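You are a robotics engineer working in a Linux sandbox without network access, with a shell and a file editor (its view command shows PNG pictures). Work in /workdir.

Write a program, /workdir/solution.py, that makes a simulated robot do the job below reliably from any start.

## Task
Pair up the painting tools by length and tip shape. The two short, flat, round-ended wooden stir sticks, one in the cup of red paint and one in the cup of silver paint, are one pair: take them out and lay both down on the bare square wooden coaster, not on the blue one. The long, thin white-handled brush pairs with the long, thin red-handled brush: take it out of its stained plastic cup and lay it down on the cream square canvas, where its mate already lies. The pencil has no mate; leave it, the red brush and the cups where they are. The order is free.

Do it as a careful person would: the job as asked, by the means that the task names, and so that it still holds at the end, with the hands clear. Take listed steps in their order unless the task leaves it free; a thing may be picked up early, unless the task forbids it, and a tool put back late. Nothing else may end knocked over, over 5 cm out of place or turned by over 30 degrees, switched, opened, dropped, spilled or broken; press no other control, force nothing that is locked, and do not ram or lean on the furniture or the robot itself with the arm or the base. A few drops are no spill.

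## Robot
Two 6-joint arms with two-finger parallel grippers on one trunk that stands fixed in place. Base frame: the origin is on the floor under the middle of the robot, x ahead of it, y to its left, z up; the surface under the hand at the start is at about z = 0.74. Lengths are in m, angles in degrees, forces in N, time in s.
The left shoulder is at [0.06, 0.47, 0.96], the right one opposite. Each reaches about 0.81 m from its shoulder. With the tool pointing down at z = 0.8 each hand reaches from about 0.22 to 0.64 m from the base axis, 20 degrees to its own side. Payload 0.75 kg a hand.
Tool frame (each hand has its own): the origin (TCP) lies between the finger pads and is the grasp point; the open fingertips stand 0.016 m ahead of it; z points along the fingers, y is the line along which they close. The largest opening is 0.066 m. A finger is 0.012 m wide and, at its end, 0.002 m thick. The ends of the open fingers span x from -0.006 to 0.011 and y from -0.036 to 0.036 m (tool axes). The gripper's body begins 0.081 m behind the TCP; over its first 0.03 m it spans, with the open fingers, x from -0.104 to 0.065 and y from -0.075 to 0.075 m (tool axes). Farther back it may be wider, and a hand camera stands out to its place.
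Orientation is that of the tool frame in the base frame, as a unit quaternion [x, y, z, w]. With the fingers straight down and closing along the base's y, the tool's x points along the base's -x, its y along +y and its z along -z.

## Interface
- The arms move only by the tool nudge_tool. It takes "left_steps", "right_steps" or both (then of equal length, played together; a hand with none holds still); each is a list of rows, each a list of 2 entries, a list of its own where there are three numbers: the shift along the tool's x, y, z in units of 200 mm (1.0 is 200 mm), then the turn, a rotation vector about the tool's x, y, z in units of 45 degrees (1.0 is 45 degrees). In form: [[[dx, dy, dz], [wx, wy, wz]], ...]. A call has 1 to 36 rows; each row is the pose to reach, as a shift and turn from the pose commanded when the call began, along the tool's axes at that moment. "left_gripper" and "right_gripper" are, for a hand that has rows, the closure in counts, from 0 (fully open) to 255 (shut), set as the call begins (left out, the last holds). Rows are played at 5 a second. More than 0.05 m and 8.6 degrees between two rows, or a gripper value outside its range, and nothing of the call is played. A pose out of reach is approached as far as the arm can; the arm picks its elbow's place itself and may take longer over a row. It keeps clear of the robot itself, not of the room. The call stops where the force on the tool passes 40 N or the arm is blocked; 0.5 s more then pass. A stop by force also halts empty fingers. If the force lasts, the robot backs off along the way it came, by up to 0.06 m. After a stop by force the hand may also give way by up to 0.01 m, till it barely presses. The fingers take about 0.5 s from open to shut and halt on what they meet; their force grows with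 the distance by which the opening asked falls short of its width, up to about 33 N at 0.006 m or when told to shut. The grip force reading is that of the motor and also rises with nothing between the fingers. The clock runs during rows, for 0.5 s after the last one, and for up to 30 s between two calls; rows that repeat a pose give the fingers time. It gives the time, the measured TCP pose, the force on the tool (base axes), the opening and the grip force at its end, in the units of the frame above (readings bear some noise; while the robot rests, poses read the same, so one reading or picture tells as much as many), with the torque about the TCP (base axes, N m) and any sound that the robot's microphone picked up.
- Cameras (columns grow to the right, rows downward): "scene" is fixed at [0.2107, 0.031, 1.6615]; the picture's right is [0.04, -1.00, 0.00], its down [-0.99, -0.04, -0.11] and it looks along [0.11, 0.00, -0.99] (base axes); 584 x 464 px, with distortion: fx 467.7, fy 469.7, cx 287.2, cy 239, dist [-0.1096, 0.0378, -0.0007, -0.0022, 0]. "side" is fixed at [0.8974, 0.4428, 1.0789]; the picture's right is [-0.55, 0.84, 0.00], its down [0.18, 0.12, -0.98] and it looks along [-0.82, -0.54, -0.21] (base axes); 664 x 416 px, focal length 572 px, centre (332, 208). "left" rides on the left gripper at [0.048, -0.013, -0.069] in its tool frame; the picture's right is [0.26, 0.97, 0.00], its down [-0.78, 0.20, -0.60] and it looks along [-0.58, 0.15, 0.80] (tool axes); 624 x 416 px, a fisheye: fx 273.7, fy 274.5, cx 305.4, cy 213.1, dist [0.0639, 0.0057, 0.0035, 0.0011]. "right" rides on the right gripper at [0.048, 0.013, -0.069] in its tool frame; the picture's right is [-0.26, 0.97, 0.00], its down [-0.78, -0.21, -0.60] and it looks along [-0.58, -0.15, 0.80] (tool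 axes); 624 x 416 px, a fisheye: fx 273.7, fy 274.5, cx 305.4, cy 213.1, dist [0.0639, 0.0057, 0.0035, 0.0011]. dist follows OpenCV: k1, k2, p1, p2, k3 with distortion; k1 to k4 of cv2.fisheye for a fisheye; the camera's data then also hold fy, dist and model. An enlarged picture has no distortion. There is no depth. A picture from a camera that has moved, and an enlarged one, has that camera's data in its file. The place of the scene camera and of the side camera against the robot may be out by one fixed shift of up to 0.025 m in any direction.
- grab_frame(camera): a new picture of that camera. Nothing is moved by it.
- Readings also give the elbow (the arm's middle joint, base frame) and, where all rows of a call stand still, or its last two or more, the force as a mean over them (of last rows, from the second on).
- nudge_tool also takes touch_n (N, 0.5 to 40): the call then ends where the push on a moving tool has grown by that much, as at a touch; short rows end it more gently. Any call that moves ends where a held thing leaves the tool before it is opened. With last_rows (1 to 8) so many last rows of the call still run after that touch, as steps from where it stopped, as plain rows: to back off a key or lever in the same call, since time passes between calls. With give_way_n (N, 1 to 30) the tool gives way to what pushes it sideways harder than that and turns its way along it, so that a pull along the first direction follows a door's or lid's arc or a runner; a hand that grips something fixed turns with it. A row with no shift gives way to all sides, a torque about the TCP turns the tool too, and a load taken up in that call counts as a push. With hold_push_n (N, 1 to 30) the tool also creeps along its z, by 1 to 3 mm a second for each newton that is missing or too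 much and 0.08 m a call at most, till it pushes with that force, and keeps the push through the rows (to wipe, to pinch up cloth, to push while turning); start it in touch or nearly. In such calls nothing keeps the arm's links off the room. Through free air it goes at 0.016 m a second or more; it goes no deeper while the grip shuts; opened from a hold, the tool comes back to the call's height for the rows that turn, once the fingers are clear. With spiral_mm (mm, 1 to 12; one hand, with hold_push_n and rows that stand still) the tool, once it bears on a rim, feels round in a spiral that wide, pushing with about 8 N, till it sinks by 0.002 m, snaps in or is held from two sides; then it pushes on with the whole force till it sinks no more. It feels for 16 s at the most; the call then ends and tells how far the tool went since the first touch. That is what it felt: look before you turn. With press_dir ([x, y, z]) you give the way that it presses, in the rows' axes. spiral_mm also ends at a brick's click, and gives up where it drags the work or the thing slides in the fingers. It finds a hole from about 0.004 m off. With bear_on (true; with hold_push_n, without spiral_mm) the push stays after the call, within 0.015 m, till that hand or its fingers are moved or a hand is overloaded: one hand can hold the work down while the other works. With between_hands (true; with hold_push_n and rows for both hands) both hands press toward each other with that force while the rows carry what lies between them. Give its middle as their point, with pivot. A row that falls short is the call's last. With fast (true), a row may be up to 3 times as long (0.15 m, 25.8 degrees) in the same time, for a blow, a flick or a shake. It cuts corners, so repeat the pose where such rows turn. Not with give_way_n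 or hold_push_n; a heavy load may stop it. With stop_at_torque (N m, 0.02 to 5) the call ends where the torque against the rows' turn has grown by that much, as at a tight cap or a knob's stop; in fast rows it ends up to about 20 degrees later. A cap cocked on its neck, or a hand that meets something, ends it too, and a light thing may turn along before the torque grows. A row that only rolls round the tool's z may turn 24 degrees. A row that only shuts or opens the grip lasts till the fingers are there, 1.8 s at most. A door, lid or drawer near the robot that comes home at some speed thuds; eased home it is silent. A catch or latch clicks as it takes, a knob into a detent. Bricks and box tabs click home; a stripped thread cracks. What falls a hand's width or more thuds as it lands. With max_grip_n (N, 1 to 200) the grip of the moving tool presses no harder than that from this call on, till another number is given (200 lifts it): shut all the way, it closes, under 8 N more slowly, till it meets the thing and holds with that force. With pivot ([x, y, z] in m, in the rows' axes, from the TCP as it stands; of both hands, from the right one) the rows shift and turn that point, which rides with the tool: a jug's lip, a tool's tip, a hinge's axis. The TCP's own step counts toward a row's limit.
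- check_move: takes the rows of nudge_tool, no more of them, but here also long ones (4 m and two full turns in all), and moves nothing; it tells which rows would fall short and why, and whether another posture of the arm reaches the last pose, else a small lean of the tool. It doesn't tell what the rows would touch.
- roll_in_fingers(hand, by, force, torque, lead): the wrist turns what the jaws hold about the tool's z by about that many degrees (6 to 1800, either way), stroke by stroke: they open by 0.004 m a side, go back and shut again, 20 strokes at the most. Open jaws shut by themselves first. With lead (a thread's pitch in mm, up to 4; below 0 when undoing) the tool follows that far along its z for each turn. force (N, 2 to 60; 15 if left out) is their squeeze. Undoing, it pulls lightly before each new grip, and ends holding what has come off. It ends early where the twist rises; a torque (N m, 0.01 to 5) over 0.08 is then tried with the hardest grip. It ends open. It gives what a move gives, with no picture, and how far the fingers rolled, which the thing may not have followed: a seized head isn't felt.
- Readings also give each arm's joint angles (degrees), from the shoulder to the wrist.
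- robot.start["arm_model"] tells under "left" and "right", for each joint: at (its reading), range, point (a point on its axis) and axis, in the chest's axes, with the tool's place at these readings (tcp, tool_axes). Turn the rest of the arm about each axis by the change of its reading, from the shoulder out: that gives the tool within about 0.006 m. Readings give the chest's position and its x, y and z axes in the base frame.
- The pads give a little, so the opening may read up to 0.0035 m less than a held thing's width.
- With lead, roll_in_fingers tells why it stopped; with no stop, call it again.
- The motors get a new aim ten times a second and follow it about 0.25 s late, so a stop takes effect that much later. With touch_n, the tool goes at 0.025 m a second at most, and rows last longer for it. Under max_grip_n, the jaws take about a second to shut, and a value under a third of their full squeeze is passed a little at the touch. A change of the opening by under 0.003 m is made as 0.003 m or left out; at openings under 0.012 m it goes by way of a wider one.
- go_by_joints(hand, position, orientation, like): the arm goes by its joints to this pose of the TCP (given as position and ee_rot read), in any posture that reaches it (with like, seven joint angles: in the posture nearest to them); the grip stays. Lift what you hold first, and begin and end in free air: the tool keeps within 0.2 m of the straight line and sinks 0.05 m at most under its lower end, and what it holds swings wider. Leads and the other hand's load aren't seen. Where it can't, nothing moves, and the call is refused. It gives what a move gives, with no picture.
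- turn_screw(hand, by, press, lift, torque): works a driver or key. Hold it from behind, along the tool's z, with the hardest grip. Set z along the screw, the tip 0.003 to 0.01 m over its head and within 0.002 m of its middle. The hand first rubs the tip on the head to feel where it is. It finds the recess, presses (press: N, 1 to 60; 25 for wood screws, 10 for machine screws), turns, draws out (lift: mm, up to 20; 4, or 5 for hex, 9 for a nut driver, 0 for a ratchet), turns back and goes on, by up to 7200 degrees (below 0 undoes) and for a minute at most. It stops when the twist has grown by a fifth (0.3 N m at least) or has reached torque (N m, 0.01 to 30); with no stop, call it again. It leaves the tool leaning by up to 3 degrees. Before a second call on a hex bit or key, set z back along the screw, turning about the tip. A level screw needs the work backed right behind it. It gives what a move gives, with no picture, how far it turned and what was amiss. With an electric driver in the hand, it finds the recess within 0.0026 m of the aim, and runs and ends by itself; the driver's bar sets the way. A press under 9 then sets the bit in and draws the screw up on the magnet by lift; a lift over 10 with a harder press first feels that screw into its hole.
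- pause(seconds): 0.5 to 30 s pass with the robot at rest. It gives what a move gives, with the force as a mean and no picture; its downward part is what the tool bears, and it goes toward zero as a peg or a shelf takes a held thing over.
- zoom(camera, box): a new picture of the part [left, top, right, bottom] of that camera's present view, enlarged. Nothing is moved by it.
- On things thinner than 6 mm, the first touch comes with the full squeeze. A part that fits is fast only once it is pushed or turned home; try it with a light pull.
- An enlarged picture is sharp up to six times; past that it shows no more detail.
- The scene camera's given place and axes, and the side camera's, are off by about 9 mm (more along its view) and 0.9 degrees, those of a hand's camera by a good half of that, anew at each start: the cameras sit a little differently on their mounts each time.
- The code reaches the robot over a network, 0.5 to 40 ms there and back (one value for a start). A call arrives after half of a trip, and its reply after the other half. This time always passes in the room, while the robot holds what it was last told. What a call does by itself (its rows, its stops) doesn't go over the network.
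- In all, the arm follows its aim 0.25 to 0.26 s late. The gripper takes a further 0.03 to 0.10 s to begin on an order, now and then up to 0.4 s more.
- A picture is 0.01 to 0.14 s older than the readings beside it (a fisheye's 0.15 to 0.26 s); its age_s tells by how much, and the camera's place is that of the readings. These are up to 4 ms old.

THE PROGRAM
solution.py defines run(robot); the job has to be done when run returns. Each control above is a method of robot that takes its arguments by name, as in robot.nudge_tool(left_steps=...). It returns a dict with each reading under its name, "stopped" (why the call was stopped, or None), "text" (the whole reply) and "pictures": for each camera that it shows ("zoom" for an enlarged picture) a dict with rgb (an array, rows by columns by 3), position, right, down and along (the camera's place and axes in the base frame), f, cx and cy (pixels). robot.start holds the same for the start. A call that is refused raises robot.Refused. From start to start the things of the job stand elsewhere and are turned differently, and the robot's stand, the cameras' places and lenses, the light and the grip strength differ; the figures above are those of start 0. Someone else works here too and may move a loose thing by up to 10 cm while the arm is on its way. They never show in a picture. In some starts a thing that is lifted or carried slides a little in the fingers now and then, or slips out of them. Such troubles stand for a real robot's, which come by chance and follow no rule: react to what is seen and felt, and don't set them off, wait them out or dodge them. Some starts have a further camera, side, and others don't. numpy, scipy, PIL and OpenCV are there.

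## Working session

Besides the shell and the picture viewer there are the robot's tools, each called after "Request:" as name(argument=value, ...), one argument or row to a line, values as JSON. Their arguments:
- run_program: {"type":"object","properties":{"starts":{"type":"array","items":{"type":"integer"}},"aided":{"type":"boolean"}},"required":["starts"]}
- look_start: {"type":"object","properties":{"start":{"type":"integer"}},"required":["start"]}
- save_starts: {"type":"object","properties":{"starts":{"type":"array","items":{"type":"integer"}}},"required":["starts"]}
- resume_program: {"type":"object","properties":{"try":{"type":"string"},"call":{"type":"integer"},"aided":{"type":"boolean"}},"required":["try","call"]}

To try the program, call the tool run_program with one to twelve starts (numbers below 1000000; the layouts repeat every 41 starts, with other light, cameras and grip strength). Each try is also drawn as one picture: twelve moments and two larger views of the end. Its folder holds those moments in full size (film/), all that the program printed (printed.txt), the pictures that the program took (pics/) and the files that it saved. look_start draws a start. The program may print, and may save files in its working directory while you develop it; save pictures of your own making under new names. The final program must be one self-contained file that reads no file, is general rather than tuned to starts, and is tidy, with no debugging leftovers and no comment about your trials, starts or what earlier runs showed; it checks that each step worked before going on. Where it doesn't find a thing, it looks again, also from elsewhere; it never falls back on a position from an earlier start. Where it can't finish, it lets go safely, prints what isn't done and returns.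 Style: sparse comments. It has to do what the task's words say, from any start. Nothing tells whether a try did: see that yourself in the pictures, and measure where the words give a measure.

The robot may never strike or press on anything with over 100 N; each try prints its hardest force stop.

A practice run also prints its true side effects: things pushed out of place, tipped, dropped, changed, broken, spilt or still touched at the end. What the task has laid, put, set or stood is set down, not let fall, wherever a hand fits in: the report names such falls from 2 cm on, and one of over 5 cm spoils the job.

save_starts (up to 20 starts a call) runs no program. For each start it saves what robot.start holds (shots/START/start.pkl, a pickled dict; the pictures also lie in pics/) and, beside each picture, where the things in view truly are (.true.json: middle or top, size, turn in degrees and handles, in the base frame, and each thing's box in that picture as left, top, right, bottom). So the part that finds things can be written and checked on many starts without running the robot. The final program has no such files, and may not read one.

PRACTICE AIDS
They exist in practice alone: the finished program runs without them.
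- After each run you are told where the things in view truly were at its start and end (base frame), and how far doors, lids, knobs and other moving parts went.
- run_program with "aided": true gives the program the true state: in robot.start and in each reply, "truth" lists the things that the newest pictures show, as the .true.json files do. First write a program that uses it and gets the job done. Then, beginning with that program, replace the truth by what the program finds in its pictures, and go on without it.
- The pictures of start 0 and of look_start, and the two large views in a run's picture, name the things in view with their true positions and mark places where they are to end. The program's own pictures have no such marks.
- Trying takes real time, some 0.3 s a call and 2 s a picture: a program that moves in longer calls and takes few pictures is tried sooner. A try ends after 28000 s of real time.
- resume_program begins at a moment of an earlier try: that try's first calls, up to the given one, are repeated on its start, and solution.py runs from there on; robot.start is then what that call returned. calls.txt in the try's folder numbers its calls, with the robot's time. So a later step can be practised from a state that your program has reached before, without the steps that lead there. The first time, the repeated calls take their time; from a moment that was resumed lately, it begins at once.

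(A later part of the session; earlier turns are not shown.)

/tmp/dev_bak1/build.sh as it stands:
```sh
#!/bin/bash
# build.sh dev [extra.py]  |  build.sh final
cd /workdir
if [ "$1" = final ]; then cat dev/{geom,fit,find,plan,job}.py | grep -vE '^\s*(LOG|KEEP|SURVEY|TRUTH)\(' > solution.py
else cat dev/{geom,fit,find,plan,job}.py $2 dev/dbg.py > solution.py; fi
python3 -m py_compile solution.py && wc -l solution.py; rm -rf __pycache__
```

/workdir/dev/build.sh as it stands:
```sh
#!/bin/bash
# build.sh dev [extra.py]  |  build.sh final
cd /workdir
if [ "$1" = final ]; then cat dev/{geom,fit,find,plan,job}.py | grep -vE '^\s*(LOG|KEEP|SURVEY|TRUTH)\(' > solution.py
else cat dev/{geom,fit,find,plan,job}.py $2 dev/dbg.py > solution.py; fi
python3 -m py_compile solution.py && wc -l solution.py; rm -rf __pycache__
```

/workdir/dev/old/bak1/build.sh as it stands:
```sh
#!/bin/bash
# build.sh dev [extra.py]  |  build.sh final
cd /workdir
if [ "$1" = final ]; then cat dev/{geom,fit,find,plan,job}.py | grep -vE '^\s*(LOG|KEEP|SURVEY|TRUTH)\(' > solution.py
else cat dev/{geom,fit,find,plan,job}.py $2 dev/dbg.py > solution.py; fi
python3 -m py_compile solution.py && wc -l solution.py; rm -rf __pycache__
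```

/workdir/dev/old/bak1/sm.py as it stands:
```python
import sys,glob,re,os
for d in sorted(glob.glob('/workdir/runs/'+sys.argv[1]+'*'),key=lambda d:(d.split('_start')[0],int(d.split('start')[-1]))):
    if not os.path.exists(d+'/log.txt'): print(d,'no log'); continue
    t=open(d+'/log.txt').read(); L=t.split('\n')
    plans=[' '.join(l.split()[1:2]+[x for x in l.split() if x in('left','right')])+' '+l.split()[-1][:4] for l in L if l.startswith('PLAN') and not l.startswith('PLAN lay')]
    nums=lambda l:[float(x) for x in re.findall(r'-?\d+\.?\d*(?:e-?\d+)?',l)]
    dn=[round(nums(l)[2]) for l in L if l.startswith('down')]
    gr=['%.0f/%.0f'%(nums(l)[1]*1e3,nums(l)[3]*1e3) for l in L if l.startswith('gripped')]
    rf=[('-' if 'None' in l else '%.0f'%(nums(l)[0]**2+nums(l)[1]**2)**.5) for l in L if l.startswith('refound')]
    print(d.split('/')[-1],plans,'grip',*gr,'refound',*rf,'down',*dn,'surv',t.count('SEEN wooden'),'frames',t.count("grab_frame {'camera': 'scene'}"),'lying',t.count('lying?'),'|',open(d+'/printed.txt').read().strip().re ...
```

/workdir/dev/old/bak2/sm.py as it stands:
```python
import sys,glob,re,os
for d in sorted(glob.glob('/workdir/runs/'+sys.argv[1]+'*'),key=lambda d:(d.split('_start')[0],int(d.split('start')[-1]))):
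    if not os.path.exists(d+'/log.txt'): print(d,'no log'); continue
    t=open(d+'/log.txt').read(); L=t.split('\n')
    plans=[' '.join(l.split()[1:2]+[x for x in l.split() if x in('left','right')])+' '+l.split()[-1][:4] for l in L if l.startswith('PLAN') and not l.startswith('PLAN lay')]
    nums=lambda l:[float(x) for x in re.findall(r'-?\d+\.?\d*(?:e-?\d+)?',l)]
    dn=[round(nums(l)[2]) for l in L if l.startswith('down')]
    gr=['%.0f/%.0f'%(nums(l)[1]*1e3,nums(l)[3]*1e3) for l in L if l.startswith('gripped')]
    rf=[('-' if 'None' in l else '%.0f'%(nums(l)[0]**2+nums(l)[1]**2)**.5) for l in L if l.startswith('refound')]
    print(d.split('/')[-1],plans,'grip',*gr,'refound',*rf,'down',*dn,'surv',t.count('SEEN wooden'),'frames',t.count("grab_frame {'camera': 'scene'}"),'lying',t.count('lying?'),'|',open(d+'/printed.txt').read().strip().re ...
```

Request:
run_program(
  starts=[14,27,55,68,5,19,21,23],
)

```text
start 14: the program ran to its end; ended at 168 s after 116 calls; force stops 0; side effects: none; picture: runs/044_start14/film.png
truly, at the start (base frame, m): red stir stick middle [0.346, 0.039, 0.791], turned -45.0 degrees; square coaster middle [0.571, -0.049, 0.743], turned 42.0 degrees; silver stir stick middle [0.383, -0.127, 0.791], turned 11.0 degrees; art brush middle [0.554, 0.158, 0.814], turned 110.0 degrees; stretched canvas middle [0.36, 0.25, 0.758], turned -90.0 degrees; silver paint cup middle [0.38, -0.11, 0.768], turned -90.0 degrees; red paint cup middle [0.36, 0.05, 0.768], turned -30.0 degrees; pencil middle [0.35, -0.2, 0.744], turned -90.0 degrees; craft brush middle [0.398, 0.25, 0.78], turned -90.0 degrees; sponge middle [0.545, -0.225, 0.756]; stained cup middle [0.53, 0.15, 0.771], turned -90.0 degrees; gold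 paint flip lid middle [0.582, 0.346, 0.836], turned to -0.0 degrees (shut 0.0, open 150.0); gold paint cap middle [0.582, 0.346, 0.824], turned -1.0 degrees; pearl paint flip lid middle [0.607, 0.402, 0.836], turned to -0.0 degrees (shut 0.0, open 150.0); sanding block middle [0.645, -0.225, 0.755], turned -86.0 degrees; gold paint bottle middle [0.582, 0.346, 0.784], turned -1.0 degrees
truly, at the end (base frame, m): red stir stick middle [0.568, -0.049, 0.747], turned -92.0 degrees; square coaster middle [0.569, -0.06, 0.743], turned 44.0 degrees; silver stir stick middle [0.576, -0.07, 0.747], turned -93.0 degrees; art brush middle [0.344, 0.184, 0.78], turned -79.0 degrees; stretched canvas middle [0.36, 0.249, 0.758], turned -90.0 degrees; black paint flip lid middle [0.505, -0.735, 0.836], turned to -0.0 degrees (shut 0.0, open 150.0); black paint cap middle [0.505, -0.735, 0.824], turned -115.0 degrees; white paint flip lid middle [0.551, -0.7, 0.836], turned to -0.0 degrees (shut 0.0, open 150.0); white paint cap middle [0.551, -0.7, 0.824], turned -101.0 degrees; black paint bottle middle [0.505, -0.735, 0.784], turned -115.0 degrees; kitchen scale tare button middle [0.508, -0.44, 0.759], slid to -0.0 (shut 0.0, open 0.002); blue paint flip lid middle [0.597, -0.665, 0.836], turned to -0.0 degrees (shut 0.0, open 150.0); blue paint cap middle [0.597, -0.665, 0.824], turned -87.0 degrees; white paint bottle middle [0.551, -0.7, 0.784], turned -101.0 degrees; round blank middle [0.555, -0.555, 0.743], turned -90.0 degrees; blue paint bottle middle [0.597, -0.665, 0.784], turned -87.0 degrees
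truly, parts that move: gold paint flip lid turns from 0 (shut) to 150 (open) degrees: -0 at the start, -0 to -0 on the way, -0 at the end; pearl paint flip lid turns from 0 (shut) to 150 (open) degrees: -0 at the start, -0 to -0 on the way, -0 at the end; kitchen scale tare button slides from 0 (shut) to 2 (open) mm: -0 at the start, -0 to -0 on the way, -0 at the end; blue paint flip lid turns from 0 (shut) to 150 (open) degrees: -0 at the start, -0 to -0 on the way, -0 at the end; black paint flip lid turns from 0 (shut) to 150 (open) degrees: -0 at the start, -0 to -0 on the way, -0 at the end; white paint flip lid turns from 0 (shut) to 150 (open) degrees: -0 at the start, -0 to -0 on the way, -0 at the end

start 27: the program ran to its end; ended at 162 s after 109 calls; force stops 0; side effects: none; picture: runs/044_start27/film.png
truly, at the start (base frame, m): red stir stick middle [0.296, -0.011, 0.791], turned -45.0 degrees; square coaster middle [0.586, -0.014, 0.743], turned 37.0 degrees; silver stir stick middle [0.333, -0.177, 0.791], turned 11.0 degrees; art brush middle [0.504, 0.108, 0.814], turned 110.0 degrees; stretched canvas middle [0.31, 0.2, 0.758], turned -90.0 degrees; craft brush middle [0.347, 0.2, 0.78], turned -90.0 degrees; silver paint cup middle [0.33, -0.16, 0.768], turned -90.0 degrees; red paint cup middle [0.31, 0.0, 0.768], turned -30.0 degrees; gold paint flip lid middle [0.532, 0.296, 0.836], turned to -0.0 degrees (shut 0.0, open 150.0); pencil middle [0.3, -0.25, 0.744], turned -90.0 degrees; gold paint cap middle [0.532, 0.296, 0.824], turned -1.0 degrees; stained cup middle [0.48, 0.1, 0.771], turned -90.0 degrees; pearl paint flip lid middle [0.557, 0.352, 0.836], turned to -0.0 degrees (shut 0.0, open 150.0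); gold paint bottle middle [0.532, 0.296, 0.784], turned -1.0 degrees; pearl paint cap middle [0.557, 0.352, 0.824], turned -5.0 degrees; sponge middle [0.495, -0.275, 0.756]
truly, at the end (base frame, m): red stir stick middle [0.575, -0.008, 0.747], turned -69.0 degrees; square coaster middle [0.583, -0.023, 0.743], turned 38.0 degrees; silver stir stick middle [0.589, -0.03, 0.747], turned -68.0 degrees; art brush middle [0.308, 0.151, 0.78], turned -88.0 degrees; stretched canvas middle [0.31, 0.197, 0.758], turned -90.0 degrees; white paint flip lid middle [0.501, -0.75, 0.836], turned to -0.0 degrees (shut 0.0, open 150.0); kitchen scale tare button middle [0.458, -0.49, 0.759], slid to -0.0 (shut 0.0, open 0.002); white paint cap middle [0.501, -0.75, 0.824], turned -101.0 degrees; blue paint flip lid middle [0.547, -0.715, 0.836], turned to -0.0 degrees (shut 0.0, open 150.0); blue paint cap middle [0.547, -0.715, 0.824], turned -87.0 degrees; black paint bottle middle [0.455, -0.785, 0.784], turned -115.0 degrees; round blank middle [0.505, -0.605, 0.743], turned -90.0 degrees; white paint bottle middle [0.501, -0.75, 0.784], turned -101.0 degrees; blue paint bottle middle [0.547, -0.715, 0.784], turned -87.0 degrees; kitchen scale middle [0.523, -0.445, 0.749], turned -90.0 degrees; pearl paint flip lid middle [0.557, 0.352, 0.836], turned to -0.0 degrees (shut 0.0, open 150.0)
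truly, parts that move: gold paint flip lid turns from 0 (shut) to 150 (open) degrees: -0 at the start, -0 to -0 on the way, -0 at the end; pearl paint flip lid turns from 0 (shut) to 150 (open) degrees: -0 at the start, -0 to -0 on the way, -0 at the end; black paint flip lid turns from 0 (shut) to 150 (open) degrees: -0 at the start, -0 to -0 on the way, -0 at the end; kitchen scale tare button slides from 0 (shut) to 2 (open) mm: -0 at the start, -0 to -0 on the way, -0 at the end; white paint flip lid turns from 0 (shut) to 150 (open) degrees: -0 at the start, -0 to -0 on the way, -0 at the end; blue paint flip lid turns from 0 (shut) to 150 (open) degrees: -0 at the start, -0 to -0 on the way, -0 at the end

start 55: the program ran to its end; ended at 164 s after 110 calls; force stops 0; side effects: silver cup was pushed out of place; picture: runs/044_start55/film.png
truly, at the start (base frame, m): red stir stick middle [0.346, 0.039, 0.791], turned -45.0 degrees; square coaster middle [0.571, -0.049, 0.743], turned 42.0 degrees; silver stir stick middle [0.383, -0.127, 0.791], turned 11.0 degrees; art brush middle [0.554, 0.158, 0.814], turned 110.0 degrees; stretched canvas middle [0.36, 0.25, 0.758], turned -90.0 degrees; craft brush middle [0.397, 0.25, 0.78], turned -90.0 degrees; gold paint flip lid middle [0.582, 0.346, 0.836], turned to -0.0 degrees (shut 0.0, open 150.0); gold paint cap middle [0.582, 0.346, 0.824], turned -1.0 degrees; stained cup middle [0.53, 0.15, 0.771], turned -90.0 degrees; pearl paint flip lid middle [0.607, 0.402, 0.836], turned to -0.0 degrees (shut 0.0, open 150.0); gold paint bottle middle [0.582, 0.346, 0.784], turned -1.0 degrees; pearl paint cap middle [0.607, 0.402, 0.824], turned -5.0 degrees; silver paint cup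 middle [0.38, -0.11, 0.768], turned -90.0 degrees; red paint cup middle [0.36, 0.05, 0.768], turned -30.0 degrees; pearl paint bottle middle [0.607, 0.402, 0.784], turned -5.0 degrees; pencil middle [0.35, -0.2, 0.744], turned -90.0 degrees
truly, at the end (base frame, m): red stir stick middle [0.575, -0.037, 0.747], turned -92.0 degrees; square coaster middle [0.57, -0.048, 0.743], turned 43.0 degrees; silver stir stick middle [0.575, -0.063, 0.747], turned -79.0 degrees; art brush middle [0.373, 0.212, 0.78], turned -78.0 degrees; stretched canvas middle [0.36, 0.25, 0.758], turned -90.0 degrees; black paint flip lid middle [0.505, -0.735, 0.836], turned to -0.0 degrees (shut 0.0, open 150.0); black paint cap middle [0.505, -0.735, 0.824], turned -115.0 degrees; white paint flip lid middle [0.551, -0.7, 0.836], turned to -0.0 degrees (shut 0.0, open 150.0); white paint cap middle [0.551, -0.7, 0.824], turned -101.0 degrees; black paint bottle middle [0.505, -0.735, 0.784], turned -115.0 degrees; kitchen scale tare button middle [0.508, -0.44, 0.759], slid to -0.0 (shut 0.0, open 0.002); blue paint flip lid middle [0.597, -0.665, 0.836], turned to -0.0 degrees (shut 0.0, open 150.0); blue paint cap middle [0.597, -0.665, 0.824], turned -87.0 degrees; white paint bottle middle [0.551, -0.7, 0.784], turned -101.0 degrees; round blank middle [0.555, -0.555, 0.743], turned -90.0 degrees; blue paint bottle middle [0.597, -0.665, 0.784], turned -87.0 degrees
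truly, parts that move: gold paint flip lid turns from 0 (shut) to 150 (open) degrees: -0 at the start, -0 to -0 on the way, -0 at the end; pearl paint flip lid turns from 0 (shut) to 150 (open) degrees: -0 at the start, -0 to -0 on the way, -0 at the end; white paint flip lid turns from 0 (shut) to 150 (open) degrees: -0 at the start, -0 to -0 on the way, -0 at the end; kitchen scale tare button slides from 0 (shut) to 2 (open) mm: -0 at the start, -0 to -0 on the way, -0 at the end; black paint flip lid turns from 0 (shut) to 150 (open) degrees: -0 at the start, -0 to -0 on the way, -0 at the end; blue paint flip lid turns from 0 (shut) to 150 (open) degrees: -0 at the start, -0 to -0 on the way, -0 at the end

start 68: the program ran to its end; ended at 157 s after 104 calls; force stops 0; side effects: none; picture: runs/044_start68/film.png
truly, at the start (base frame, m): red stir stick middle [0.296, -0.011, 0.791], turned -45.0 degrees; square coaster middle [0.586, -0.014, 0.743], turned 37.0 degrees; silver stir stick middle [0.333, -0.177, 0.791], turned 11.0 degrees; art brush middle [0.504, 0.108, 0.814], turned 110.0 degrees; stretched canvas middle [0.31, 0.2, 0.758], turned -90.0 degrees; silver paint cup middle [0.33, -0.16, 0.768], turned -90.0 degrees; pencil middle [0.3, -0.25, 0.744], turned -90.0 degrees; craft brush middle [0.348, 0.2, 0.78], turned -90.0 degrees; sponge middle [0.495, -0.275, 0.756]; red paint cup middle [0.31, 0.0, 0.768], turned -30.0 degrees; gold paint flip lid middle [0.532, 0.296, 0.836], turned to -0.0 degrees (shut 0.0, open 150.0); gold paint cap middle [0.532, 0.296, 0.824], turned -1.0 degrees; stained cup middle [0.48, 0.1, 0.771], turned -90.0 degrees; pearl paint flip lid middle [0.557, 0.352, 0.836], turned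 to -0.0 degrees (shut 0.0, open 150.0); sanding block middle [0.595, -0.275, 0.755], turned -86.0 degrees; gold paint bottle middle [0.532, 0.296, 0.784], turned -1.0 degrees
truly, at the end (base frame, m): red stir stick middle [0.582, -0.006, 0.747], turned -69.0 degrees; square coaster middle [0.584, -0.022, 0.743], turned 37.0 degrees; silver stir stick middle [0.589, -0.035, 0.747], turned -67.0 degrees; art brush middle [0.311, 0.161, 0.78], turned -85.0 degrees; stretched canvas middle [0.31, 0.2, 0.758], turned -90.0 degrees; white paint flip lid middle [0.501, -0.75, 0.836], turned to -0.0 degrees (shut 0.0, open 150.0); kitchen scale tare button middle [0.458, -0.49, 0.759], slid to -0.0 (shut 0.0, open 0.002); white paint cap middle [0.501, -0.75, 0.824], turned -101.0 degrees; blue paint flip lid middle [0.547, -0.715, 0.836], turned to -0.0 degrees (shut 0.0, open 150.0); blue paint cap middle [0.547, -0.715, 0.824], turned -87.0 degrees; black paint bottle middle [0.455, -0.785, 0.784], turned -115.0 degrees; round blank middle [0.505, -0.605, 0.743], turned -90.0 degrees; white paint bottle middle [0.501, -0.75, 0.784], turned -101.0 degrees; blue paint bottle middle [0.547, -0.715, 0.784], turned -87.0 degrees; kitchen scale middle [0.523, -0.445, 0.749], turned -90.0 degrees; pearl paint flip lid middle [0.557, 0.352, 0.836], turned to -0.0 degrees (shut 0.0, open 150.0)
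truly, parts that move: gold paint flip lid turns from 0 (shut) to 150 (open) degrees: -0 at the start, -0 to -0 on the way, -0 at the end; pearl paint flip lid turns from 0 (shut) to 150 (open) degrees: -0 at the start, -0 to -0 on the way, -0 at the end; black paint flip lid turns from 0 (shut) to 150 (open) degrees: -0 at the start, -0 to -0 on the way, -0 at the end; white paint flip lid turns from 0 (shut) to 150 (open) degrees: -0 at the start, -0 to -0 on the way, -0 at the end; kitchen scale tare button slides from 0 (shut) to 2 (open) mm: -0 at the start, -0 to -0 on the way, -0 at the end; blue paint flip lid turns from 0 (shut) to 150 (open) degrees: -0 at the start, -0 to -0 on the way, -0 at the end

start 5: the program ran to its end; ended at 158 s after 102 calls; force stops 0; side effects: none; picture: runs/044_start5/film.png
truly, at the start (base frame, m): red stir stick middle [0.296, 0.039, 0.791], turned -45.0 degrees; square coaster middle [0.552, 0.038, 0.743], turned 1.0 degrees; silver stir stick middle [0.333, -0.127, 0.791], turned 11.0 degrees; art brush middle [0.504, 0.158, 0.814], turned 110.0 degrees; stretched canvas middle [0.31, 0.25, 0.758], turned -90.0 degrees; craft brush middle [0.348, 0.25, 0.78], turned -90.0 degrees; silver paint cup middle [0.33, -0.11, 0.768], turned -90.0 degrees; gold paint flip lid middle [0.532, 0.346, 0.836], turned to -0.0 degrees (shut 0.0, open 150.0); gold paint cap middle [0.532, 0.346, 0.824], turned -1.0 degrees; stained cup middle [0.48, 0.15, 0.771], turned -90.0 degrees; red paint cup middle [0.31, 0.05, 0.768], turned -30.0 degrees; pencil middle [0.3, -0.2, 0.744], turned -90.0 degrees; pearl paint flip lid middle [0.557, 0.402, 0.836], turned to -0.0 degrees (shut 0.0, open 150.0);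 gold paint bottle middle [0.532, 0.346, 0.784], turned -1.0 degrees; pearl paint cap middle [0.557, 0.402, 0.824], turned -5.0 degrees; pearl paint bottle middle [0.557, 0.402, 0.784], turned -5.0 degrees
truly, at the end (base frame, m): red stir stick middle [0.562, 0.026, 0.747], turned -47.0 degrees; square coaster middle [0.555, 0.028, 0.743], turned 0.0 degrees; silver stir stick middle [0.545, 0.039, 0.747], turned -45.0 degrees; art brush middle [0.309, 0.211, 0.78], turned -84.0 degrees; stretched canvas middle [0.31, 0.249, 0.758], turned -90.0 degrees; black paint flip lid middle [0.455, -0.735, 0.836], turned to -0.0 degrees (shut 0.0, open 150.0); black paint cap middle [0.455, -0.735, 0.824], turned -115.0 degrees; white paint flip lid middle [0.501, -0.7, 0.836], turned to -0.0 degrees (shut 0.0, open 150.0); white paint cap middle [0.501, -0.7, 0.824], turned -101.0 degrees; blue paint flip lid middle [0.547, -0.665, 0.836], turned to -0.0 degrees (shut 0.0, open 150.0); black paint bottle middle [0.455, -0.735, 0.784], turned -115.0 degrees; blue paint cap middle [0.547, -0.665, 0.824], turned -87.0 degrees; kitchen scale tare button middle [0.458, -0.44, 0.759], slid to -0.0 (shut 0.0, open 0.002); white paint bottle middle [0.501, -0.7, 0.784], turned -101.0 degrees; round blank middle [0.505, -0.555, 0.743], turned -90.0 degrees; blue paint bottle middle [0.547, -0.665, 0.784], turned -87.0 degrees
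truly, parts that move: gold paint flip lid turns from 0 (shut) to 150 (open) degrees: -0 at the start, -0 to -0 on the way, -0 at the end; pearl paint flip lid turns from 0 (shut) to 150 (open) degrees: -0 at the start, -0 to -0 on the way, -0 at the end; black paint flip lid turns from 0 (shut) to 150 (open) degrees: -0 at the start, -0 to -0 on the way, -0 at the end; white paint flip lid turns from 0 (shut) to 150 (open) degrees: -0 at the start, -0 to -0 on the way, -0 at the end; kitchen scale tare button slides from 0 (shut) to 2 (open) mm: -0 at the start, -0 to -0 on the way, -0 at the end; blue paint flip lid turns from 0 (shut) to 150 (open) degrees: -0 at the start, -0 to -0 on the way, -0 at the end

start 19: the program ran to its end; ended at 160 s after 114 calls; force stops 0; side effects: none; picture: runs/044_start19/film.png
truly, at the start (base frame, m): red stir stick middle [0.296, 0.089, 0.791], turned -45.0 degrees; square coaster middle [0.466, 0.076, 0.743], turned 148.0 degrees; silver stir stick middle [0.333, -0.077, 0.791], turned 11.0 degrees; art brush middle [0.504, 0.208, 0.814], turned 110.0 degrees; stretched canvas middle [0.31, 0.3, 0.758], turned -90.0 degrees; silver paint cup middle [0.33, -0.06, 0.768], turned -90.0 degrees; red paint cup middle [0.31, 0.1, 0.768], turned -30.0 degrees; gold paint flip lid middle [0.532, 0.396, 0.836], turned to -0.0 degrees (shut 0.0, open 150.0); gold paint cap middle [0.532, 0.396, 0.824], turned -1.0 degrees; craft brush middle [0.348, 0.3, 0.78], turned -90.0 degrees; pencil middle [0.3, -0.15, 0.744], turned -90.0 degrees; pearl paint flip lid middle [0.557, 0.452, 0.836], turned to -0.0 degrees (shut 0.0, open 150.0); pearl paint cap middle [0.557, 0.452, 0.824], turned -5.0 degrees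; gold paint bottle middle [0.532, 0.396, 0.784], turned -1.0 degrees; stained cup middle [0.48, 0.2, 0.771], turned -90.0 degrees; sponge middle [0.495, -0.175, 0.756]
truly, at the end (base frame, m): red stir stick middle [0.459, 0.088, 0.747], turned -61.0 degrees; square coaster middle [0.469, 0.071, 0.743], turned 150.0 degrees; silver stir stick middle [0.478, 0.062, 0.747], turned -49.0 degrees; art brush middle [0.299, 0.232, 0.78], turned -77.0 degrees; stretched canvas middle [0.31, 0.302, 0.758], turned -90.0 degrees; black paint flip lid middle [0.455, -0.685, 0.836], turned to -0.0 degrees (shut 0.0, open 150.0); black paint cap middle [0.455, -0.685, 0.824], turned -115.0 degrees; white paint flip lid middle [0.501, -0.65, 0.836], turned to -0.0 degrees (shut 0.0, open 150.0); white paint cap middle [0.501, -0.65, 0.824], turned -101.0 degrees; black paint bottle middle [0.455, -0.685, 0.784], turned -115.0 degrees; blue paint flip lid middle [0.547, -0.615, 0.836], turned to -0.0 degrees (shut 0.0, open 150.0); blue paint cap middle [0.547, -0.615, 0.824], turned -87.0 degrees; white paint bottle middle [0.501, -0.65, 0.784], turned -101.0 degrees; pearl paint flip lid middle [0.557, 0.452, 0.836], turned to -0.0 degrees (shut 0.0, open 150.0); blue paint bottle middle [0.547, -0.615, 0.784], turned -87.0 degrees; gold paint flip lid middle [0.532, 0.396, 0.836], turned to -0.0 degrees (shut 0.0, open 150.0)
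truly, parts that move: gold paint flip lid turns from 0 (shut) to 150 (open) degrees: -0 at the start, -0 to -0 on the way, -0 at the end; pearl paint flip lid turns from 0 (shut) to 150 (open) degrees: -0 at the start, -0 to -0 on the way, -0 at the end; black paint flip lid turns from 0 (shut) to 150 (open) degrees: -0 at the start, -0 to -0 on the way, -0 at the end; white paint flip lid turns from 0 (shut) to 150 (open) degrees: -0 at the start, -0 to -0 on the way, -0 at the end; kitchen scale tare button slides from 0 (shut) to 2 (open) mm: -0 at the start, -0 to -0 on the way, -0 at the end; blue paint flip lid turns from 0 (shut) to 150 (open) degrees: -0 at the start, -0 to -0 on the way, -0 at the end

start 21: the program ran to its end; ended at 169 s after 115 calls; force stops 0; side effects: none; picture: runs/044_start21/film.png
truly, at the start (base frame, m): red stir stick middle [0.346, 0.089, 0.791], turned -45.0 degrees; square coaster middle [0.537, -0.028, 0.743], turned -140.0 degrees; silver stir stick middle [0.383, -0.077, 0.791], turned 11.0 degrees; art brush middle [0.554, 0.208, 0.814], turned 110.0 degrees; stretched canvas middle [0.36, 0.3, 0.758], turned -90.0 degrees; silver paint cup middle [0.38, -0.06, 0.768], turned -90.0 degrees; craft brush middle [0.398, 0.3, 0.78], turned -90.0 degrees; pencil middle [0.35, -0.15, 0.744], turned -90.0 degrees; red paint cup middle [0.36, 0.1, 0.768], turned -30.0 degrees; stained cup middle [0.53, 0.2, 0.771], turned -90.0 degrees; sponge middle [0.545, -0.175, 0.756]; gold paint flip lid middle [0.582, 0.396, 0.836], turned to -0.0 degrees (shut 0.0, open 150.0); gold paint cap middle [0.582, 0.396, 0.824], turned -1.0 degrees; gold paint bottle middle [0.582, 0.396, 0.784], turned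 -1.0 degrees; pearl paint flip lid middle [0.607, 0.452, 0.836], turned to -0.0 degrees (shut 0.0, open 150.0); pearl paint cap middle [0.607, 0.452, 0.824], turned -5.0 degrees
truly, at the end (base frame, m): red stir stick middle [0.557, -0.024, 0.747], turned -169.0 degrees; square coaster middle [0.538, -0.026, 0.743], turned -139.0 degrees; silver stir stick middle [0.525, -0.026, 0.747], turned 0.0 degrees; art brush middle [0.357, 0.258, 0.78], turned -79.0 degrees; stretched canvas middle [0.36, 0.299, 0.758], turned -90.0 degrees; black paint flip lid middle [0.505, -0.685, 0.836], turned to -0.0 degrees (shut 0.0, open 150.0); black paint cap middle [0.505, -0.685, 0.824], turned -115.0 degrees; white paint flip lid middle [0.551, -0.65, 0.836], turned to -0.0 degrees (shut 0.0, open 150.0); white paint cap middle [0.551, -0.65, 0.824], turned -101.0 degrees; black paint bottle middle [0.505, -0.685, 0.784], turned -115.0 degrees; blue paint flip lid middle [0.597, -0.615, 0.836], turned to -0.0 degrees (shut 0.0, open 150.0); white paint bottle middle [0.551, -0.65, 0.784], turned -101.0 degrees; blue paint cap middle [0.597, -0.615, 0.824], turned -87.0 degrees; craft brush middle [0.398, 0.299, 0.78], turned -90.0 degrees; pearl paint flip lid middle [0.607, 0.452, 0.836], turned to -0.0 degrees (shut 0.0, open 150.0); gold paint flip lid middle [0.582, 0.396, 0.836], turned to -0.0 degrees (shut 0.0, open 150.0)
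truly, parts that move: gold paint flip lid turns from 0 (shut) to 150 (open) degrees: -0 at the start, -0 to -0 on the way, -0 at the end; pearl paint flip lid turns from 0 (shut) to 150 (open) degrees: -0 at the start, -0 to -0 on the way, -0 at the end; black paint flip lid turns from 0 (shut) to 150 (open) degrees: -0 at the start, -0 to -0 on the way, -0 at the end; white paint flip lid turns from 0 (shut) to 150 (open) degrees: -0 at the start, -0 to -0 on the way, -0 at the end; blue paint flip lid turns from 0 (shut) to 150 (open) degrees: -0 at the start, -0 to -0 on the way, -0 at the end; kitchen scale tare button slides from 0 (shut) to 2 (open) mm: -0 at the start, -0 to -0 on the way, -0 at the end

start 23: the program ran to its end; ended at 152 s after 98 calls; force stops 0; side effects: none; picture: runs/044_start23/film.png
truly, at the start (base frame, m): red stir stick middle [0.296, -0.061, 0.791], turned -45.0 degrees; square coaster middle [0.594, -0.172, 0.743], turned -120.0 degrees; silver stir stick middle [0.333, -0.227, 0.791], turned 11.0 degrees; art brush middle [0.504, 0.058, 0.814], turned 110.0 degrees; stretched canvas middle [0.31, 0.15, 0.758], turned -90.0 degrees; craft brush middle [0.347, 0.15, 0.78], turned -90.0 degrees; red paint cup middle [0.31, -0.05, 0.768], turned -30.0 degrees; silver paint cup middle [0.33, -0.21, 0.768], turned -90.0 degrees; pencil middle [0.3, -0.3, 0.744], turned -90.0 degrees; stained cup middle [0.48, 0.05, 0.771], turned -90.0 degrees; sponge middle [0.495, -0.325, 0.756]; gold paint flip lid middle [0.532, 0.246, 0.836], turned to -0.0 degrees (shut 0.0, open 150.0); gold paint cap middle [0.532, 0.246, 0.824], turned -1.0 degrees; sanding block middle [0.595, -0.325, 0.755], turned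 -86.0 degrees; gold paint bottle middle [0.532, 0.246, 0.784], turned -1.0 degrees; pearl paint flip lid middle [0.557, 0.302, 0.836], turned to -0.0 degrees (shut 0.0, open 150.0)
truly, at the end (base frame, m): red stir stick middle [0.587, -0.153, 0.747], turned -99.0 degrees; square coaster middle [0.592, -0.168, 0.743], turned -120.0 degrees; silver stir stick middle [0.581, -0.18, 0.747], turned -101.0 degrees; art brush middle [0.307, 0.107, 0.78], turned 86.0 degrees; stretched canvas middle [0.31, 0.15, 0.758], turned -90.0 degrees; kitchen scale tare button middle [0.458, -0.54, 0.759], slid to -0.0 (shut 0.0, open 0.002); black paint flip lid middle [0.455, -0.835, 0.836], turned to -0.0 degrees (shut 0.0, open 150.0); white paint flip lid middle [0.501, -0.8, 0.836], turned to -0.0 degrees (shut 0.0, open 150.0); black paint cap middle [0.455, -0.835, 0.824], turned -115.0 degrees; white paint cap middle [0.501, -0.8, 0.824], turned -101.0 degrees; round blank middle [0.505, -0.655, 0.743], turned -90.0 degrees; blue paint flip lid middle [0.547, -0.765, 0.836], turned to -0.0 degrees (shut 0.0, open 150.0); kitchen scale middle [0.523, -0.495, 0.749], turned -90.0 degrees; blue paint cap middle [0.547, -0.765, 0.824], turned -87.0 degrees; pencil middle [0.3, -0.3, 0.744], turned -90.0 degrees; black paint bottle middle [0.455, -0.835, 0.784], turned -115.0 degrees
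truly, parts that move: gold paint flip lid turns from 0 (shut) to 150 (open) degrees: -0 at the start, -0 to -0 on the way, -0 at the end; pearl paint flip lid turns from 0 (shut) to 150 (open) degrees: -0 at the start, -0 to -0 on the way, -0 at the end; kitchen scale tare button slides from 0 (shut) to 2 (open) mm: -0 at the start, -0 to -0 on the way, -0 at the end; black paint flip lid turns from 0 (shut) to 150 (open) degrees: -0 at the start, -0 to -0 on the way, -0 at the end; white paint flip lid turns from 0 (shut) to 150 (open) degrees: -0 at the start, -0 to -0 on the way, -0 at the end; blue paint flip lid turns from 0 (shut) to 150 (open) degrees: -0 at the start, -0 to -0 on the way, -0 at the end
```

```bash
cd /workdir && python3 dev/sm.py 044; cat runs/044_start55/printed.txt; awk '/PLAN silver/{p=1} /PLAN red/{p=0} p' runs/044_start55/log.txt | grep -v "rod \|ends\|guess\|square\|lying" | cut -c1-200 | head -80
```

```text
044_start5 surv 4 frames 4  | white l 70/50/0.0/0.0/0.028 c0.52 g5.4/52/1 rf4 dn-1  | silver r 50/20/0.0/0.0/0.028 c2.65 g6.4/22/-4 rf4 dn2  | red r 38/20/0.0/0.0/0.028 c2.90 g8.8/24/5 rf16 dn2
044_start14 surv 4 frames 4  | white l 70/50/0.0/0.0/0.028 c0.65 g4.8/49/-0 rf33 dn-0  | silver r 58/20/0.0/0.0/0.028 c1.89 g8.8/23/10 rf8 dn2  | red r 34/20/0.0/0.0/0.028 c4.31 g8.8/21/9 rf8 dn2
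044_start19 surv 4 frames 4  | white l 66/50/0.0/0.0/0.028 c0.59 g5.7/48/1 rf29 dn-5  | silver r 62/20/0.0/0.0/0.028 c0.71 g8.5/22/7 rf6 dn2  | red l 70/20/0.0/0.0/0.028 c0.72 g6.8/23/3 rf3 dn1
044_start21 surv 5 frames 5  | white l 70/50/0.0/0.0/0.028 c0.78 g5.1/50/2 rf- rf- dn-1  | silver r 58/20/0.0/0.0/0.028 c4.46 g8.5/19/4 rf8 dn2  | red l 46/20/0.0/0.0/0.028 c3.23 g8.5/22/3 rf2 dn3
044_start23 surv 4 frames 4  | white l 74/50/0.0/0.0/0.028 c1.10 g3.9/50/4 rf4 dn1  | silver r 58/20/0.0/0.0/0.028 c0.52 g6.6/19/-1 rf10 dn-0  | red r 54/20/0.0/0.0/0.028 c0.56 g6.6/22/-1 rf14 dn1
044_start27 surv 4 frames 4  | white l 62/50/0.0/0.0/0.028 c0.86 g5.4/53/0 rf4 dn-5  | silver r 50/20/0.0/0.0/0.028 c1.80 g5.8/22/-5 rf11 dn2  | red r 46/20/0.0/0.0/0.028 c1.16 g8.6/15/4 rf14 dn3
044_start55 surv 4 frames 4  | white l 62/50/0.0/0.0/0.028 c0.52 g5.4/48/2 rf12 dn-3  | silver r 54/20/0.0/0.0/0.028 c4.07 g5.4/22/-4 rf3 dn2  | red r 34/20/0.0/0.0/0.028 c4.07 g8.4/20/8 rf2 dn4
044_start68 surv 4 frames 4  | white l 62/50/0.0/0.0/0.028 c0.54 g6.2/52/3 rf9 dn0  | silver r 54/20/0.0/0.0/0.028 c2.50 g6.2/19/-3 rf16 dn1  | red r 46/20/0.0/0.0/0.028 c1.18 g6.4/20/-3 rf13 dn2
PLAN silver stir stick 24 right 54 0.02 0.0/0.0/0.028 [ 0.583 -0.072  0.746] 357.3083 0.0 4.0761
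  move right 20 [ 0.394 -0.132  0.913] [1.933 1.924 7.422] 0.9438 0.0659 [3.0, 4.7, 6.1] None 64.6
  pic 16 call 41 grab_frame {'camera': 'right'}
  mount [-7.298 -0.782  0.859] 0.9734
  pic 17 call 42 zoom {'camera': 'right', 'box': [199, 16, 439, 256]}
register [-9.218 13.455 -3.258] [26.422 30.62   0.   ]
  move right 5 [ 0.384 -0.13   0.863] [2.722 3.076 7.287] 0.9515 0.0659 [3.1, 4.0, 5.2] None 66.7
  pic 18 call 44 zoom {'camera': 'right', 'box': [225, 70, 422, 267]}
  move right 4 [ 0.384 -0.143  0.823] [0.01  4.169 7.939] 0.7 0.0659 [2.3, 4.7, 5.5] None 68.5
  move right 4 [ 0.384 -0.143  0.822] [0.01  3.969 7.439] 0.7 0.0421 [2.4, 4.0, 5.1] None 70.1
  pic 19 call 47 zoom {'camera': 'right', 'box': [218, 118, 421, 321]}
  centre [ 1.999 -2.485 -0.704]
  centre [ 1.999 -2.485 -0.704]
  move right 2 [ 0.385 -0.145  0.82 ] [-1.637  2.037  5.429] 0.4822 0.0421 [-7.8, -10.0, 2.8] None 71.5
  centre [ 1.163 -1.956 -3.139]
  centre [ 1.163 -1.956 -3.139]
  move right 2 [ 0.386 -0.145  0.819] [-2.164  1.001  4.426] 0.4463 0.0421 [-12.5, -14.9, 1.0] None 72.4
  centre [ 0.631 -0.686 -4.4  ]
  move right 4 [ 0.386 -0.145  0.819] [-1.964  1.201  4.526] 0.5711 0.0421 [-12.2, -13.5, 0.9] None 73.7
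  pic 20 call 51 zoom {'camera': 'right', 'box': [222, 124, 429, 331]}
  centre [ 0.7   -0.417 -4.257]
  centre [ 0.  7. -0.]
  centre [ 0.  7. -0.]
  move right 2 [ 0.382 -0.147  0.815] [0.928 0.321 0.323] 0.4253 0.0421 [8.7, 9.0, -0.2] None 75.1
  centre [ 0.16   2.73  -4.397]
  centre [ 0.16   2.73  -4.397]
  move right 2 [ 0.379 -0.148  0.812] [ 0.616 -0.202 -2.1  ] 0.5496 0.0421 [10.1, 12.0, -0.9] None 76.1
  centre [ 0.604 -0.355 -6.831]
  centre [ 0.604 -0.355 -6.831]
  move right 2 [ 0.377 -0.148  0.813] [-1.344 -1.464 -6.277] 0.817 0.0421 [1.8, 0.9, -5.0] None 77.0
  move right 7 [ 0.376 -0.148  0.814] [-2.644 -1.164 -5.277] 0.9764 0.0054 [-2.1, -2.5, -0.1] None 80.8
gripped 0.0054 0.0224 56.0558 -0.0043
  move right 8 [ 0.381 -0.167  0.881] [ -1.182  -0.789 -11.984] 1.6786 0.0054 [0.3, 0.5, -6.8] None 82.9
  move right 2 [ 0.38  -0.169  0.888] [ -2.082  -2.289 -11.992] 1.9048 0.0054 [-2.2, -2.8, -9.0] None 83.8
PLAN lay silver stir stick [ 0.576 -0.059  0.746] 367.3083 0.0 5.0431
carry heights [103 103 102 100  98  62  32  29  25  23  23  19  15  11   8   4   1   0   0]
  move right 2 [ 0.38  -0.168  0.9  ] [ -1.482  -1.989 -12.376] 1.8964 0.0054 [-3.3, -2.7, -7.8] None 85.3
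  move right 22 [ 0.541 -0.061  0.8  ] [-2.279  1.5    2.184] 0.5614 0.0054 [-19.3, -19.0, 3.3] None 90.3
  pic 21 call 60 grab_frame {'camera': 'right'}
refound [ 2.444 -1.288 -0.398] 0.5182
register [ 2.444 -1.288 -0.398] [28.866 29.332  0.   ]
  move right 3 [ 0.546 -0.064  0.782] [-2.557  2.262  2.366] 0.8812 0.0054 [-19.3, -19.8, 3.0] None 92.4
  move right 4 [ 0.547 -0.066  0.767] [-1.335  0.924  1.582] 0.6435 0.0054 [-21.0, -20.0, 6.0] None 93.8
  move right 2 [ 0.548 -0.065  0.765] [-0.535  1.724  3.282] 0.3813 0.0054 [-15.6, -14.8, 4.6] None 94.7
  move right 2 [ 0.549 -0.064  0.764] [0.165 2.324 6.882] 0.5466 0.0054 [-21.5, -19.5, 7.5] None 95.7
down [2.722 0.062 1.882] [ 0.578 -0.06   0.746] 367.8265
  move right 2 [ 0.547 -0.065  0.764] [-1.6 -0.6 -8.2] 0.5484 0.0054 [-7.0, -7.5, -1.2] None 96.6
  move right 3 [ 0.548 -0.065  0.764] [-1.1 -0.4 -7.9] 0.426 0.0173 [2.5, 1.5, -0.7] None 98.4
  move right 5 [ 0.544 -0.066  0.801] [ -4.8  -2.  -21.3] 1.8115 0.0173 [14.7, 14.0, -6.6] None 100.0
  move right 2 [ 0.543 -0.068  0.81 ] [ -6.   -3.6 -25.6] 2.3954 0.0173 [-2.2, -2.0, -9.6] None 100.9
  move right 21 [ 0.269 -0.578  1.041] [-1.3  1.8 -9.3] 2.0432 0.0656 [-0.9, 2.5, -9.3] None 105.8
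  pic 22 call 70 grab_frame {'camera': 'scene'}
  cups [(0.81, [0.368, -0.108], [0.0, 1.0, 0.0]), (0.75, [0.36, 0.053], [0.0, 0.0, 1.0]), (0.7, [0.538, 0.153], [0.7, 0.0, 0.2]), (0.36, [0.74, -0.053], [0.0, 0.0, 0.0]), (0.36, [0.548, -0.5], [0.0, 0
  pic 23 call 71 zoom {'camera': 'scene', 'box': [106, 237, 203, 334]}
  pic 24 call 72 zoom {'camera': 'scene', 'box': [239, 254, 432, 447]}
  candidate white brush False [0.375 0.219 0.78 ] 12 0 0.7917
  candidate silver stir stick False [ 0.577 -0.06   0.747] 9 0 0.8612
  pic 25 call 73 zoom {'camera': 'scene', 'box': [223, 205, 321, 303]}
  candidate red stir stick True [0.349 0.043 0.791] 40 54 0.9553
SEEN wooden coaster [ 0.573 -0.044  0.746] 42  False
SEEN canvas [0.362 0.256 0.776] 0  False
SEEN white brush [0.375 0.219 0.78 ] 12 False True
SEEN silver stir stick [ 0.577 -0.06   0.747] 9 False True
SEEN red stir stick [0.349 0.043 0.791] 40 True False
```

View /workdir/runs/044_start55/film.png

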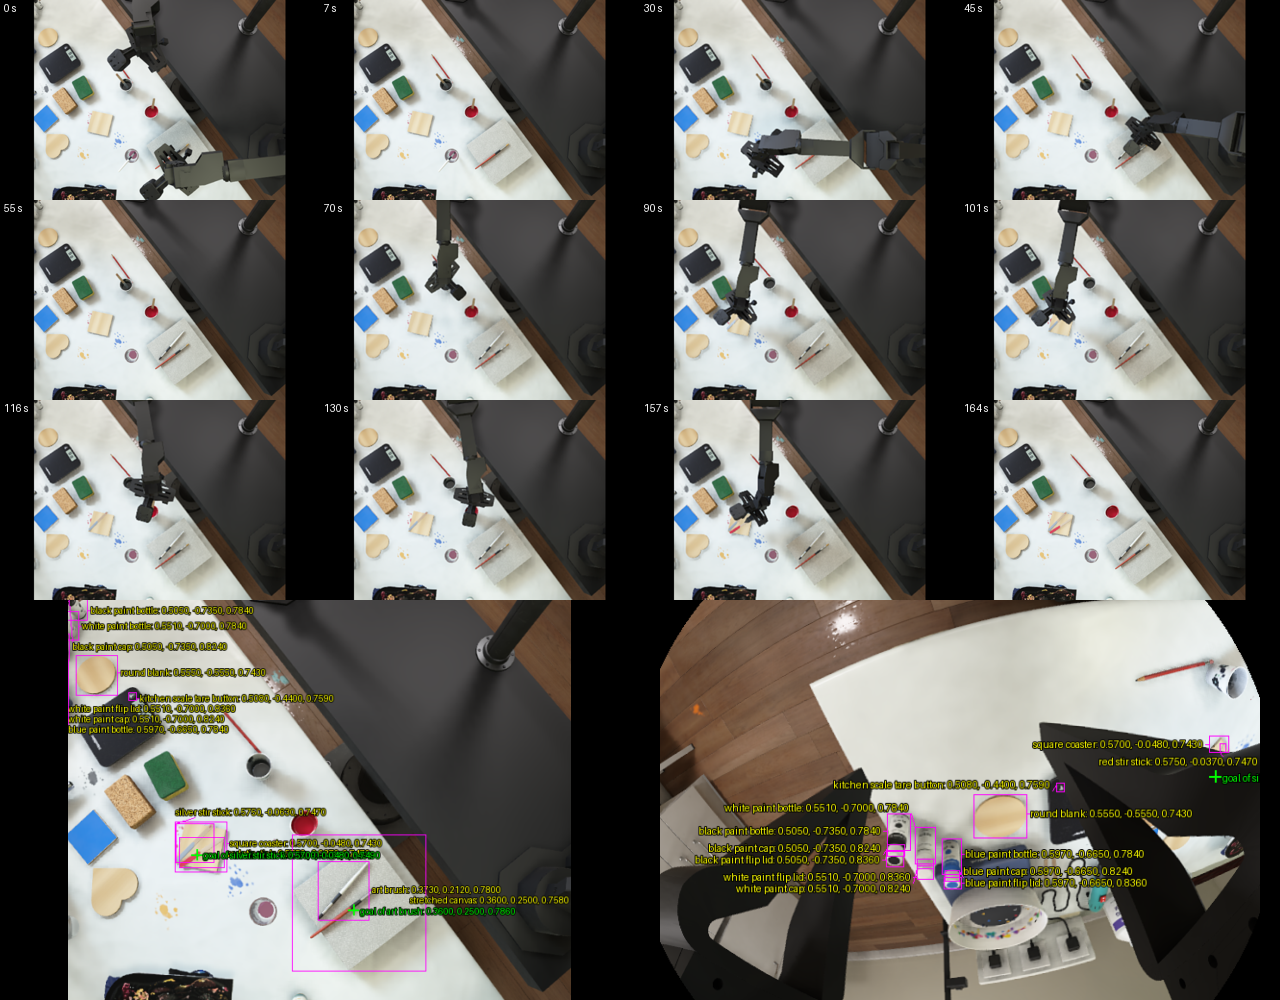

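```bash
cd /workdir && dev/build.sh dev
```

```text
1765 solution.py
```

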